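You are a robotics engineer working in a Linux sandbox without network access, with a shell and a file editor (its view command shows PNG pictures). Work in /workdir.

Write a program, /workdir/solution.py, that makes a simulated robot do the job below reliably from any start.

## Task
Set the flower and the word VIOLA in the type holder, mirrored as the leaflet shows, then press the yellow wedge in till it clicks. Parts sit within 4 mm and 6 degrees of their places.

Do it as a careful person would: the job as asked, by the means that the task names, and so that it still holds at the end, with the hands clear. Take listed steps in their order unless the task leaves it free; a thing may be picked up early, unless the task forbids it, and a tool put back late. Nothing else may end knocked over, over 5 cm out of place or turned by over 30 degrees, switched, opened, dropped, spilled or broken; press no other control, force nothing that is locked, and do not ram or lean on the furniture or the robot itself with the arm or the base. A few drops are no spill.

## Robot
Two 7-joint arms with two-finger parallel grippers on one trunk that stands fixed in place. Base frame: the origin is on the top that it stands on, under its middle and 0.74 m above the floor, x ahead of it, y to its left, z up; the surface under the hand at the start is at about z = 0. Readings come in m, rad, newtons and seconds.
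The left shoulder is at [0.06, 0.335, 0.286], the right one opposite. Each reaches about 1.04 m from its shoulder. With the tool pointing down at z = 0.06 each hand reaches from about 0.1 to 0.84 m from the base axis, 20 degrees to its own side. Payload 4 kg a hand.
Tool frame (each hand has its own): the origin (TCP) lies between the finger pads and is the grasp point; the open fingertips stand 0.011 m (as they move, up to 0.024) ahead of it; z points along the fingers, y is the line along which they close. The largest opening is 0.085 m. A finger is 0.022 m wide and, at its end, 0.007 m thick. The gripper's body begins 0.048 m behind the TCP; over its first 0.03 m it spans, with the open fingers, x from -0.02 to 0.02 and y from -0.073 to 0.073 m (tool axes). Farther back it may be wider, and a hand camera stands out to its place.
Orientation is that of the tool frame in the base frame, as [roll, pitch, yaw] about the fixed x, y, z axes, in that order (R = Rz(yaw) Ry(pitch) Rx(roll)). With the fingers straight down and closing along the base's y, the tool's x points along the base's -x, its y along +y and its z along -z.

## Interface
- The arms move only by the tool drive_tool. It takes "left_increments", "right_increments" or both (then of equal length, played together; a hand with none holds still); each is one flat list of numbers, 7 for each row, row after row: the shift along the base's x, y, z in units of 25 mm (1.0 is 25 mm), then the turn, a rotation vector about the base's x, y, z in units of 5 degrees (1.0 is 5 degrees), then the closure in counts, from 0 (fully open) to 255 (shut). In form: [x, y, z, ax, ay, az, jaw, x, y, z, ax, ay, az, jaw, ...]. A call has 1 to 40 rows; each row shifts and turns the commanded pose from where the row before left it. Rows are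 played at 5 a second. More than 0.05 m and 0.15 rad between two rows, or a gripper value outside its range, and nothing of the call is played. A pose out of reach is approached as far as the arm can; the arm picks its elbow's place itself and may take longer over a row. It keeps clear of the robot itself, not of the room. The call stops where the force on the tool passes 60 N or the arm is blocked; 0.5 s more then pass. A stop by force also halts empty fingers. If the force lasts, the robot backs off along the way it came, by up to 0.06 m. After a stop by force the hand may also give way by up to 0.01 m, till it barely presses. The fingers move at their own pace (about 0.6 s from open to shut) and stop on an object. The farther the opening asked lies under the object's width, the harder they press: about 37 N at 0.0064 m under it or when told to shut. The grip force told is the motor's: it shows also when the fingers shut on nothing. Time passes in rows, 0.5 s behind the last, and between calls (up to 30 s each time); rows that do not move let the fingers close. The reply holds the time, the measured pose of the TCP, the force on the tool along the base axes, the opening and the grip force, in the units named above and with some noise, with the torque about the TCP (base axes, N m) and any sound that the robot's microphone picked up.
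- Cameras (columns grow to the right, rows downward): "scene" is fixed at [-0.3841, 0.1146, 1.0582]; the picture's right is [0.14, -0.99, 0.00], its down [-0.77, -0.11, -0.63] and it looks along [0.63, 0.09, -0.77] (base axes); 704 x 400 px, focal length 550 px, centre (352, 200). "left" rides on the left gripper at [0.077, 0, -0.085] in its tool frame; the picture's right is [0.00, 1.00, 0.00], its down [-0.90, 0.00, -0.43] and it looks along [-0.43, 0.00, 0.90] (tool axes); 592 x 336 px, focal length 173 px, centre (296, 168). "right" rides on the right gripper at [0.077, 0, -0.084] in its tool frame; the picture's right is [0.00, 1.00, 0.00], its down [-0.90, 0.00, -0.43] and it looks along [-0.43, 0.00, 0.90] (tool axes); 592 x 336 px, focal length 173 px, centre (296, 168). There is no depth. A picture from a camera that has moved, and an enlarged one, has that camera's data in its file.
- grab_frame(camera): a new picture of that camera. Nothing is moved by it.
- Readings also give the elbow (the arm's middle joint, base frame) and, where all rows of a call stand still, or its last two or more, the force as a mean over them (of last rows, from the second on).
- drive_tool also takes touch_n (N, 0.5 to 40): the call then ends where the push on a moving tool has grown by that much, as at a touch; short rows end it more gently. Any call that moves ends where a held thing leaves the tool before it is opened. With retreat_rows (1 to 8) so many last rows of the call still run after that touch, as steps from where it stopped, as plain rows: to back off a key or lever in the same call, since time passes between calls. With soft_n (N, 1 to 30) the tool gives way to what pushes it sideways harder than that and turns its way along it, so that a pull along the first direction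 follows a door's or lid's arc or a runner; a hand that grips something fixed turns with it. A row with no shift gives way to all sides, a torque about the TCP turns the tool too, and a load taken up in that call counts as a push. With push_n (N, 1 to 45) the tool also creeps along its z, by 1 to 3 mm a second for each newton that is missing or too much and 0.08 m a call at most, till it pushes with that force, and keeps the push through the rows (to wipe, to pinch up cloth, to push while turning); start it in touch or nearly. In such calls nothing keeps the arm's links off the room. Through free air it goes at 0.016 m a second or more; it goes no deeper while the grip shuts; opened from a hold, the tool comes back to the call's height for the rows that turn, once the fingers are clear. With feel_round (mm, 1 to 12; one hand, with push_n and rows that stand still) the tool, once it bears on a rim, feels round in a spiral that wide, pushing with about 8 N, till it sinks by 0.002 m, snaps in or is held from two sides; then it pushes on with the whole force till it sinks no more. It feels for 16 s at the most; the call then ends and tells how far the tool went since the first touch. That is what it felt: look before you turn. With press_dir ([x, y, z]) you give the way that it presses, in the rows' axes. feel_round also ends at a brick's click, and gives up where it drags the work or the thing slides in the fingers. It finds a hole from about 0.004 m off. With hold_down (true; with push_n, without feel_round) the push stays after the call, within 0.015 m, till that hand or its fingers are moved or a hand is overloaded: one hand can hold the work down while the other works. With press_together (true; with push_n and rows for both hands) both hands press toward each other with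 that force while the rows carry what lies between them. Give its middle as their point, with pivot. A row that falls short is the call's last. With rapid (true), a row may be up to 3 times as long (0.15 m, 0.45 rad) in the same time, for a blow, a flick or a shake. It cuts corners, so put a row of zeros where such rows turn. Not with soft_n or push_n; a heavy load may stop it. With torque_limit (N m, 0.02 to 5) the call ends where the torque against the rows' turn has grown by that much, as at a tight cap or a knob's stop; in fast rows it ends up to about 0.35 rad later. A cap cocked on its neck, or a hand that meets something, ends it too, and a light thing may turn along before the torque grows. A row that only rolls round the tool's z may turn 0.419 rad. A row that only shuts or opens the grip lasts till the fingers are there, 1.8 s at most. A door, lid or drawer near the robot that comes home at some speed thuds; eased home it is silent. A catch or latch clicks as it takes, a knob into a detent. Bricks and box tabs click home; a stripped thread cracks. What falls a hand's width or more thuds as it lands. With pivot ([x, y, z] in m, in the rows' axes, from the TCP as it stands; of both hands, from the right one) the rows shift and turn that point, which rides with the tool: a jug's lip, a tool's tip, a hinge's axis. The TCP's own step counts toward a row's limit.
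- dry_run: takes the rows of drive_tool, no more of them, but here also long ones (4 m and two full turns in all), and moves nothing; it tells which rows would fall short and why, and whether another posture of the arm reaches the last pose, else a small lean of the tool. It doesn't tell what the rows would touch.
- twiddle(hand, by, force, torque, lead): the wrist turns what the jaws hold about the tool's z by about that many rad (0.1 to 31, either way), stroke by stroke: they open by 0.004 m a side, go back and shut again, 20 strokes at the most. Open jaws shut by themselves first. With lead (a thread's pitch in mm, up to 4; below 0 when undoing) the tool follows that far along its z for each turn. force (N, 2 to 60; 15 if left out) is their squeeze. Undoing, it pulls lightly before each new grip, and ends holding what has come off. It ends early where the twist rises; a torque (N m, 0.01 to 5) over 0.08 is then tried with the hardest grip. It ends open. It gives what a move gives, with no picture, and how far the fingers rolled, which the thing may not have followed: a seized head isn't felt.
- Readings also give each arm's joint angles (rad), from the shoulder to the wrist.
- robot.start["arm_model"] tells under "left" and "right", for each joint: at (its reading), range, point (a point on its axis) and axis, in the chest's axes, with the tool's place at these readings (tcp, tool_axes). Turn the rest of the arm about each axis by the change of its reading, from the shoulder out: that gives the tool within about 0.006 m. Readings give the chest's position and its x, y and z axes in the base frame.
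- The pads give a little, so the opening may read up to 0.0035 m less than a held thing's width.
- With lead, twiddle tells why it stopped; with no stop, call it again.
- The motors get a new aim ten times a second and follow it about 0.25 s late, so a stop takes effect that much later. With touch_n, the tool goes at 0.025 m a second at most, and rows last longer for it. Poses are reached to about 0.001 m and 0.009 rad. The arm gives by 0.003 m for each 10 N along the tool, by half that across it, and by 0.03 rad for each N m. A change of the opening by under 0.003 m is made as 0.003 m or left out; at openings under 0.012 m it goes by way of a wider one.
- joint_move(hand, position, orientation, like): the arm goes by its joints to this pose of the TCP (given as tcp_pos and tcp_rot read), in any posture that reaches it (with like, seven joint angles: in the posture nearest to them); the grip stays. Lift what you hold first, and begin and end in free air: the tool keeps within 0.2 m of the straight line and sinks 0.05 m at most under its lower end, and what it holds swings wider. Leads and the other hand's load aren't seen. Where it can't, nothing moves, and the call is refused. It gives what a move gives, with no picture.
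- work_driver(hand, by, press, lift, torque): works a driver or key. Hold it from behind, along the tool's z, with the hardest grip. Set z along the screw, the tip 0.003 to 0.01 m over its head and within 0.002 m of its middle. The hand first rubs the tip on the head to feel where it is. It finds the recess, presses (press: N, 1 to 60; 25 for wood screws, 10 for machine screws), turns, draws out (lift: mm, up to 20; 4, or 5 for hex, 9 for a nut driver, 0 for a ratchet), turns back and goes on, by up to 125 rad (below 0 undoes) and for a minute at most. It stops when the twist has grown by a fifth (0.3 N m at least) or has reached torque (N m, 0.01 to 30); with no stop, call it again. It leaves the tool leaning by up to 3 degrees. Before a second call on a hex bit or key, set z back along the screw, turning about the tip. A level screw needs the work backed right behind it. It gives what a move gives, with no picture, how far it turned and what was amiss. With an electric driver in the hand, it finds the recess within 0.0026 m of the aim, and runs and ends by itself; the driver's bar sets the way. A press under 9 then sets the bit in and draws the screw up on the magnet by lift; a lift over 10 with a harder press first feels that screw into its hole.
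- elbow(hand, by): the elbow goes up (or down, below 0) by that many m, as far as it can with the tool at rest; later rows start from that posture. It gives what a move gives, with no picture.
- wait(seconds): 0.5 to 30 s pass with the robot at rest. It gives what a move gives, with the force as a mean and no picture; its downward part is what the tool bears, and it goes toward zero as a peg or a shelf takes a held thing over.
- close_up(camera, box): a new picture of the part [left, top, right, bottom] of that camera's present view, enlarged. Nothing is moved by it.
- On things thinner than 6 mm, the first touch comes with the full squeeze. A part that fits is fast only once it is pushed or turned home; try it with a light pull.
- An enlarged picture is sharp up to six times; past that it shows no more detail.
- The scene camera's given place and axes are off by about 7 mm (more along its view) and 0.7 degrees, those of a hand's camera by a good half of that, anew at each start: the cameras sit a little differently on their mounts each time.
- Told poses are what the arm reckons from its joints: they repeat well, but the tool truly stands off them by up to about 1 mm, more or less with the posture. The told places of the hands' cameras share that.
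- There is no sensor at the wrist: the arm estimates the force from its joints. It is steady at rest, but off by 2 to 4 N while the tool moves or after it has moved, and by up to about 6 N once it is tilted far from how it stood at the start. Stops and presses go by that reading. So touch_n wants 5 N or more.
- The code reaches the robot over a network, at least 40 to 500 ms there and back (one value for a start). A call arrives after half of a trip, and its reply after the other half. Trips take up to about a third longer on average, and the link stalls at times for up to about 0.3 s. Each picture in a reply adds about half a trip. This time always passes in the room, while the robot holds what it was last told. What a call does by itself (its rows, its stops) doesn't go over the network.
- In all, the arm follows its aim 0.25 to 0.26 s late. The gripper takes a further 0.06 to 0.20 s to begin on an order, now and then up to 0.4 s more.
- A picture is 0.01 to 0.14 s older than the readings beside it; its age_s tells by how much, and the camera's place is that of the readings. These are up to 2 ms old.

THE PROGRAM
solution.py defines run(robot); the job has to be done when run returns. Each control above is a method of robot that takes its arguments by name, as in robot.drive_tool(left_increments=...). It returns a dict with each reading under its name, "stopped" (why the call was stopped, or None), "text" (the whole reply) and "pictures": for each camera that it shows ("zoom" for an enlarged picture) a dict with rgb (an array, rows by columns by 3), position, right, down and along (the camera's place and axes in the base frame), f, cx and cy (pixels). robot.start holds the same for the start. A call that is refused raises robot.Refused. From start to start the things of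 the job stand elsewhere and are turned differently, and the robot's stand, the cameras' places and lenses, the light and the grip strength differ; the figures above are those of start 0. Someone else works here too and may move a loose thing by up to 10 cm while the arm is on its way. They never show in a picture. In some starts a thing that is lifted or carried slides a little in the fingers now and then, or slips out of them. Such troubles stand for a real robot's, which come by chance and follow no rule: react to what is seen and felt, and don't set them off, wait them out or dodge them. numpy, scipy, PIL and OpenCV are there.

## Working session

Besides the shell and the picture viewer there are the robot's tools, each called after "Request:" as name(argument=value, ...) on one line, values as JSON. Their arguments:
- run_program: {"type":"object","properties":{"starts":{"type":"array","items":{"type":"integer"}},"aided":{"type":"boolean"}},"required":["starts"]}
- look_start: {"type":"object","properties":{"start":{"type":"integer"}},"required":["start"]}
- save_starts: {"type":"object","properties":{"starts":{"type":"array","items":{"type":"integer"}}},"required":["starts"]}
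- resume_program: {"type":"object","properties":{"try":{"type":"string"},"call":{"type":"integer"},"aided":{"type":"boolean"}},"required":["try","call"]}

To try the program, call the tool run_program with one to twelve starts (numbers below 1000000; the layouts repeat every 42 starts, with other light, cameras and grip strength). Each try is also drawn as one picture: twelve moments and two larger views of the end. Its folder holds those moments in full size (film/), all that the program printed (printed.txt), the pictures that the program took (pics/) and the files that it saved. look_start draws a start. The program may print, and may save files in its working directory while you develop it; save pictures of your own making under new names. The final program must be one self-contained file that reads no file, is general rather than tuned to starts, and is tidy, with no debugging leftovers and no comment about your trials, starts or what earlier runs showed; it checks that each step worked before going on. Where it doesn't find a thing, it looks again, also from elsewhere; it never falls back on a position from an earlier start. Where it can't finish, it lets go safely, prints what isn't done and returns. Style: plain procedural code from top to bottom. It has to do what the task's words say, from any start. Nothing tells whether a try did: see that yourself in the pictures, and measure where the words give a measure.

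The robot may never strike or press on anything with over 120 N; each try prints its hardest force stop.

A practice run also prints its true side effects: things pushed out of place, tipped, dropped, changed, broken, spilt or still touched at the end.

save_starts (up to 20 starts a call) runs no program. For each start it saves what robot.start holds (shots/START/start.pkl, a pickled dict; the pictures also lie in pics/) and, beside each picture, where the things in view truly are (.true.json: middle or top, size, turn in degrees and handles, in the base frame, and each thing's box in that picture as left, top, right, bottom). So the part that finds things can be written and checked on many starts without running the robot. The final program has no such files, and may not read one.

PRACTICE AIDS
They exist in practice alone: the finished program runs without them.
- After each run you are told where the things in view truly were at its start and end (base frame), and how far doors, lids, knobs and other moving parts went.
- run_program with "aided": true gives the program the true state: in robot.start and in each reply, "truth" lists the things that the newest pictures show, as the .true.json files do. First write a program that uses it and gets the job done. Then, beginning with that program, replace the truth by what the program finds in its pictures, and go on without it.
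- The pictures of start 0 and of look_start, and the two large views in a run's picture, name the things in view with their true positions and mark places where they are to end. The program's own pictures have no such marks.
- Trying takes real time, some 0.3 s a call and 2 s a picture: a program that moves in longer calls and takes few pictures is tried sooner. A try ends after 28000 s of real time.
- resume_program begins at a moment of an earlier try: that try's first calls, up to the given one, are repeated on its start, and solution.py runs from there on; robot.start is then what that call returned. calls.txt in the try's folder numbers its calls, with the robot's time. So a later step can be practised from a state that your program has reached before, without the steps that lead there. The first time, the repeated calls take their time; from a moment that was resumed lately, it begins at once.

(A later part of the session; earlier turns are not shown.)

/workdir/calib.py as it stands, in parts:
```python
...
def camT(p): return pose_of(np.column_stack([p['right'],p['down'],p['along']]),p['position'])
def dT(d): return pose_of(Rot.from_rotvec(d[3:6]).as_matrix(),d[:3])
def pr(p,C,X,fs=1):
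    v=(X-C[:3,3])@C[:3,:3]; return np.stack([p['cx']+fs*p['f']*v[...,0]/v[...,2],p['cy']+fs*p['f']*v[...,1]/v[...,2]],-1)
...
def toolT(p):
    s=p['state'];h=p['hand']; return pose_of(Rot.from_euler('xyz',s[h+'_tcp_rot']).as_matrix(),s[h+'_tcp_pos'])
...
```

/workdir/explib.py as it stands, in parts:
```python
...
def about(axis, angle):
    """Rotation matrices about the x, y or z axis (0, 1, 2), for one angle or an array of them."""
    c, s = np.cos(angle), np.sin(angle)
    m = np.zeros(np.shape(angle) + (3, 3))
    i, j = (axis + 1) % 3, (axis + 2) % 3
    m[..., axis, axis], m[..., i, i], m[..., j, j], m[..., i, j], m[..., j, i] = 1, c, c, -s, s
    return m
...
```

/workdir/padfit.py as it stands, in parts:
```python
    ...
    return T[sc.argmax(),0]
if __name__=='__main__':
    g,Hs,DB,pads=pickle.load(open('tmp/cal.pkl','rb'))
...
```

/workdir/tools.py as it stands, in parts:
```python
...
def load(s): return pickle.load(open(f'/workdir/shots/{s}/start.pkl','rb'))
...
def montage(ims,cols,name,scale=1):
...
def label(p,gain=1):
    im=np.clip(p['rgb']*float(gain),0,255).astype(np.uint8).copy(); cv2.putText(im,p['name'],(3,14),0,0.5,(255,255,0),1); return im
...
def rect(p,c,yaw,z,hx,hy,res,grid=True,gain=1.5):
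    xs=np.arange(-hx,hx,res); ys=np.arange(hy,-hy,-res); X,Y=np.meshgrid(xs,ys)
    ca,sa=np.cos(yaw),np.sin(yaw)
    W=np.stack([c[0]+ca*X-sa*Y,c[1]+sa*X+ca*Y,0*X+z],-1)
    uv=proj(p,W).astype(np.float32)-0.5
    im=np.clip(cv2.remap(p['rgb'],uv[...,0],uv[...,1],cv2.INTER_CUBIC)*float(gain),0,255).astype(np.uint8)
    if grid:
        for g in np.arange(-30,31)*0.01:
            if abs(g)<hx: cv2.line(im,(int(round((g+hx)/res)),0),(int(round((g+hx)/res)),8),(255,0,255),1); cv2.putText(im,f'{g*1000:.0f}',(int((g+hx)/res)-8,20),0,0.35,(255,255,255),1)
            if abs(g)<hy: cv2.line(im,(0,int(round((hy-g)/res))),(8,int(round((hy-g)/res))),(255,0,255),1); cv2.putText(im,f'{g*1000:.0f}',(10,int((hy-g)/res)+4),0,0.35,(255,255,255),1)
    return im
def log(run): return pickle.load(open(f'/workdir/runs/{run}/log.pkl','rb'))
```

View /workdir/tmp/m1.png

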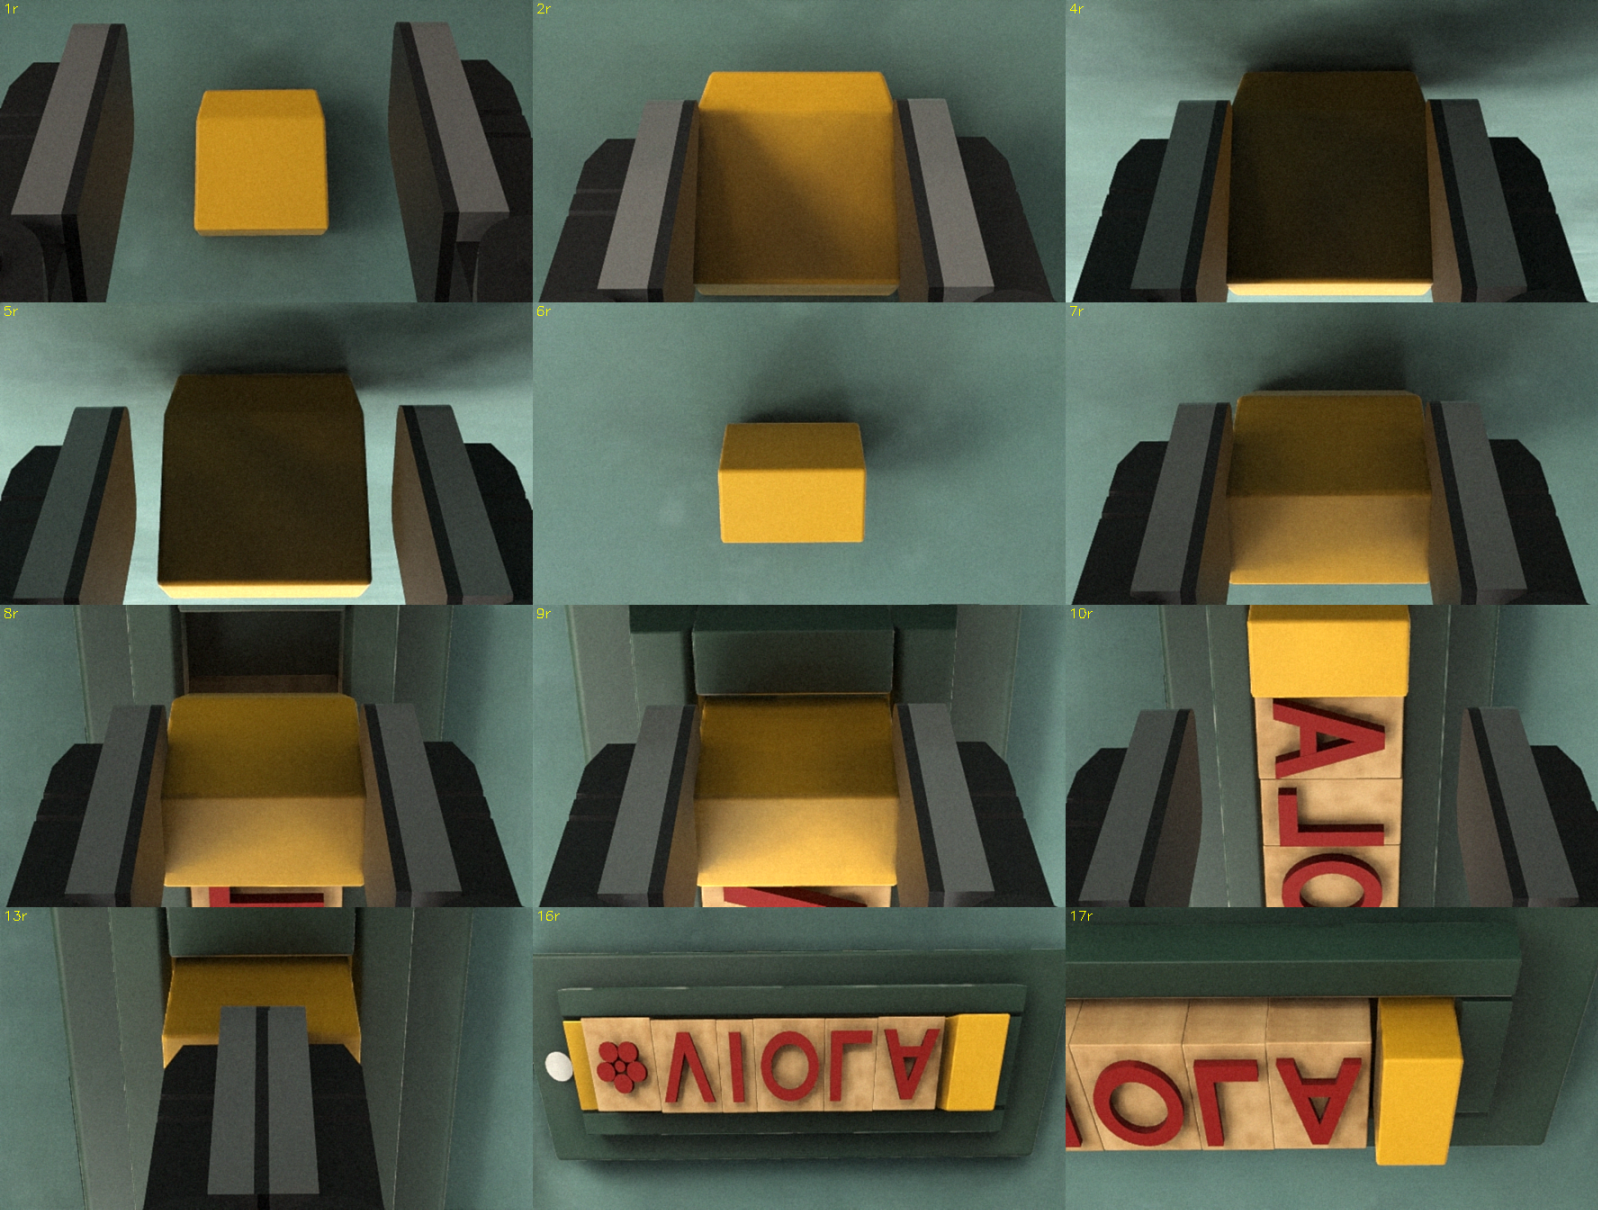

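```bash
cd /workdir && cat > t1.py <<'E'
from calib import *
import padfit
L,st=log('009_start19'); pg,D=pickle.load(open('tmp/pad2.pkl','rb'))
def plane(p,C,O,a,b,ra,rb,res,step=0.02):
    A,B=np.meshgrid(np.arange(ra[0],ra[1],res),np.arange(rb[1],rb[0],-res))
    uv=pr(p,C,O+A[...,None]*a+B[...,None]*b).astype(np.float32)-.5
    im=cv2.remap((np.sqrt(p['rgb']/255.)*255).astype(np.uint8),uv[...,0],uv[...,1],cv2.INTER_CUBIC)
    for g in np.arange(-50,50)*step:
        if ra[0]<g<ra[1]: x=int((g-ra[0])/res); im[::5,x]=(255,0,255); cv2.putText(im,f'{g*1000:.0f}',(x-10,10),0,0.35,(0,0,255),1)
        if rb[0]<g<rb[1]: y=int((rb[1]-g)/res); im[y,::5]=(255,0,255); cv2.putText(im,f'{g*1000:.0f}',(0,y+3),0,0.35,(0,0,255),1)
    return im
if __name__=='__main__':
    ims=[]
    for i in (12,14,15):
        p=L[i]; O=np.array(p['state']['right_tcp_pos']); ims.append(plane(p,camT(p)@dT(D[0]),O,np.array([1,0,0]),np.array([0,0,1]),(-0.13,0.13),(-0.04,0.36),0.0005))
    montage(ims,3,'tmp/m1.png')
    print([ (camT(p)[:3,3]) for p in L[11:]])
    montage([label(p,1.3) for p in L[18:]],2,'tmp/m2.png')
E
python t1.py
```

```text
[array([0.35, 0.31, 0.47]), array([0.35, 0.31, 0.47]), array([0.35, 0.31, 0.47]), array([0.35, 0.31, 0.47]), array([0.35, 0.31, 0.47]), array([0.35, 0.31, 0.47]), array([0.35, 0.31, 0.47]), array([0.35, 0.31, 0.47]), array([0.33, 0.25, 0.3 ]), array([0.33, 0.25, 0.3 ])]
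```

View /workdir/tmp/m1.png

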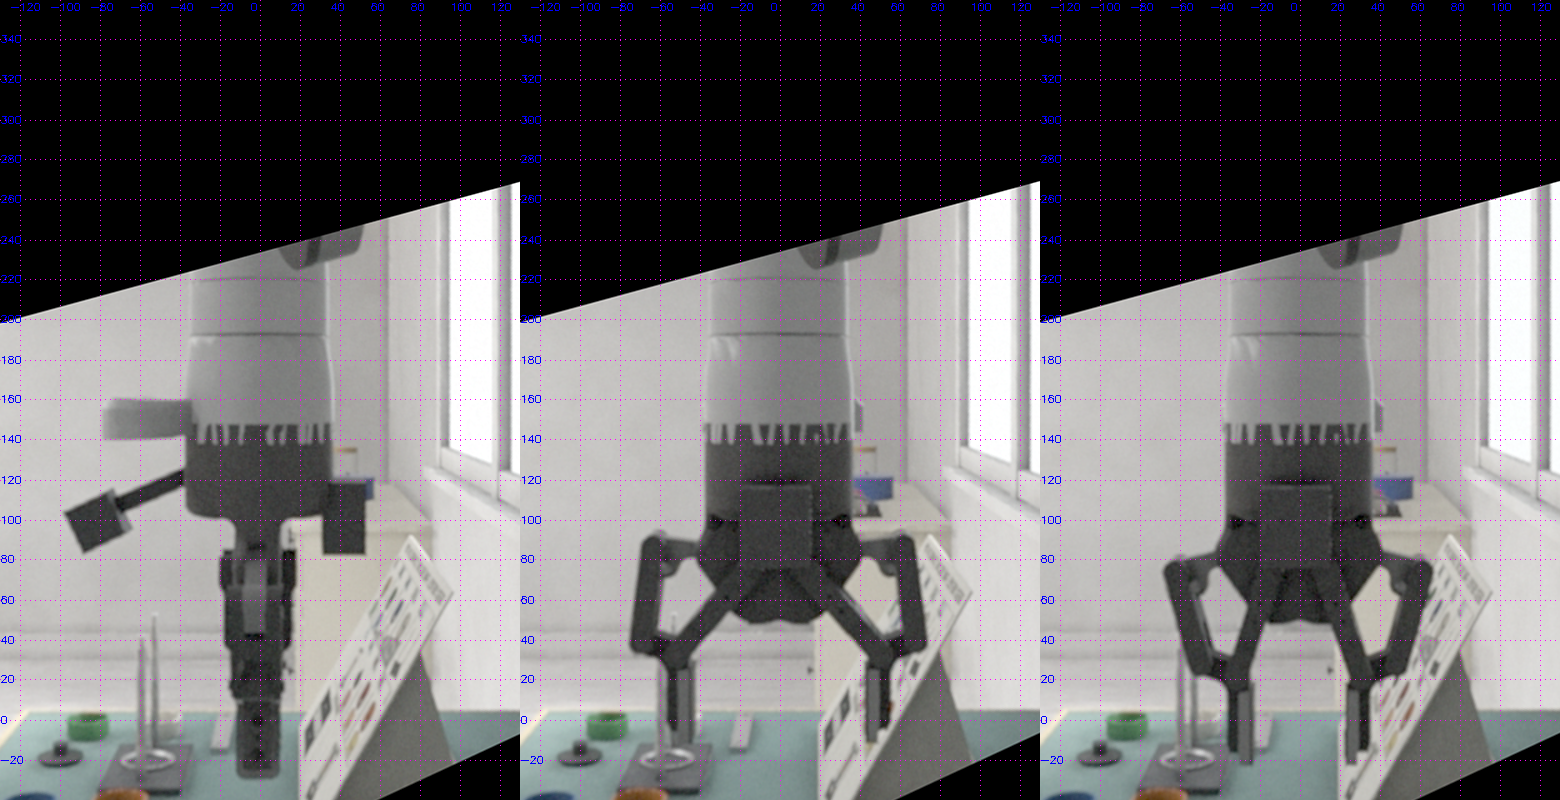

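View /workdir/tmp/m2.png

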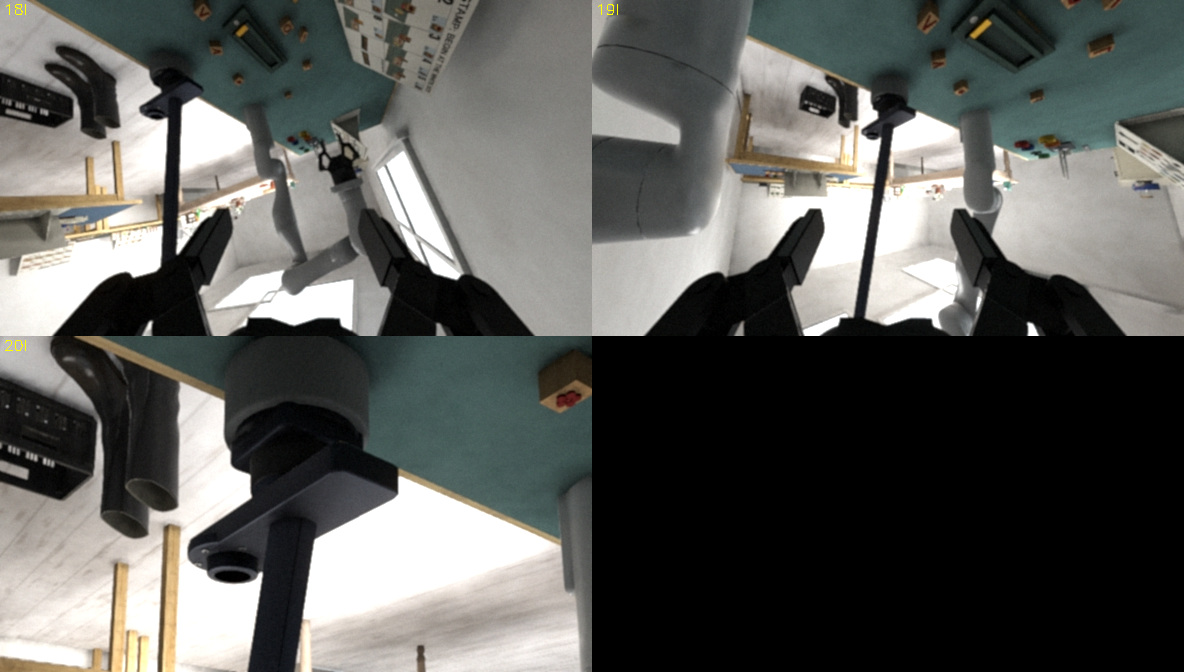

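```bash
cd /workdir && cp t1.py plane.py && cat > t1.py <<'E'
from plane import *
T={t['name']:t for t in st['truth']}
names=[k for k in T if 'block' in k or 'wedge' in k]; print(names)
ims=[]
for p,k in zip(L[2:11],names):
    t=T[k]; R=about(2,np.radians(t['yaw'])); C=toolT(p)@padfit.M0@dT(D[2])
    O=np.r_[t['centre'][:2],0.027 if 'block' in k else 0.016]
    if 'block' in k:
        A,B=np.meshgrid(np.arange(-.018,.018,.0002),np.arange(-.018,.018,.0002)); P=O+A[...,None]*R[:,0]+B[...,None]*R[:,1]-[0,0,0.003]
        uv=pr(p,C,P).astype(np.float32)-.5; im=cv2.remap(p['rgb'],uv[...,0],uv[...,1],1).astype(float); m=im[...,0]>1.2*im[...,2]
        O=O+(A[m].min()+A[m].max())/2*R[:,0]+(B[m].min()+B[m].max())/2*R[:,1]
    ims.append(plane(p,C,O,R[:,0],R[:,1],(-.017,.017),(-.017,.017),0.000085,0.002)); print(k,(C[:3,3]-O)@R)
montage(ims,3,'tmp/m1.png')
p=L[20]; C=camT(p)@dT(D[0])
montage([plane(p,C,np.zeros(3),np.array([1,0,0]),np.array([0,0,1]),(-.16,.12),(-.03,.2),0.0005),plane(p,C,np.array([0,0,0.105]),np.array([1,0,0]),np.array([0,1,0]),(-.16,.12),(-.1,.1),0.0005)],2,'tmp/m2.png')
E
python t1.py
```

```text
['flower block', 'letter v block', 'letter i block', 'letter o block', 'letter l block', 'letter a block', 'yellow wedge', 'letter t block', 'letter f block']
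flower block [0.   0.   0.15]
letter v block [-0.   -0.    0.15]
letter i block [ 0.   -0.    0.15]
letter o block [0.   0.   0.15]
letter l block [0.   0.   0.15]
letter a block [-0.   -0.    0.15]
yellow wedge [0.   0.   0.16]
letter t block [-0.   -0.    0.15]
letter f block [-0.   -0.    0.15]
```

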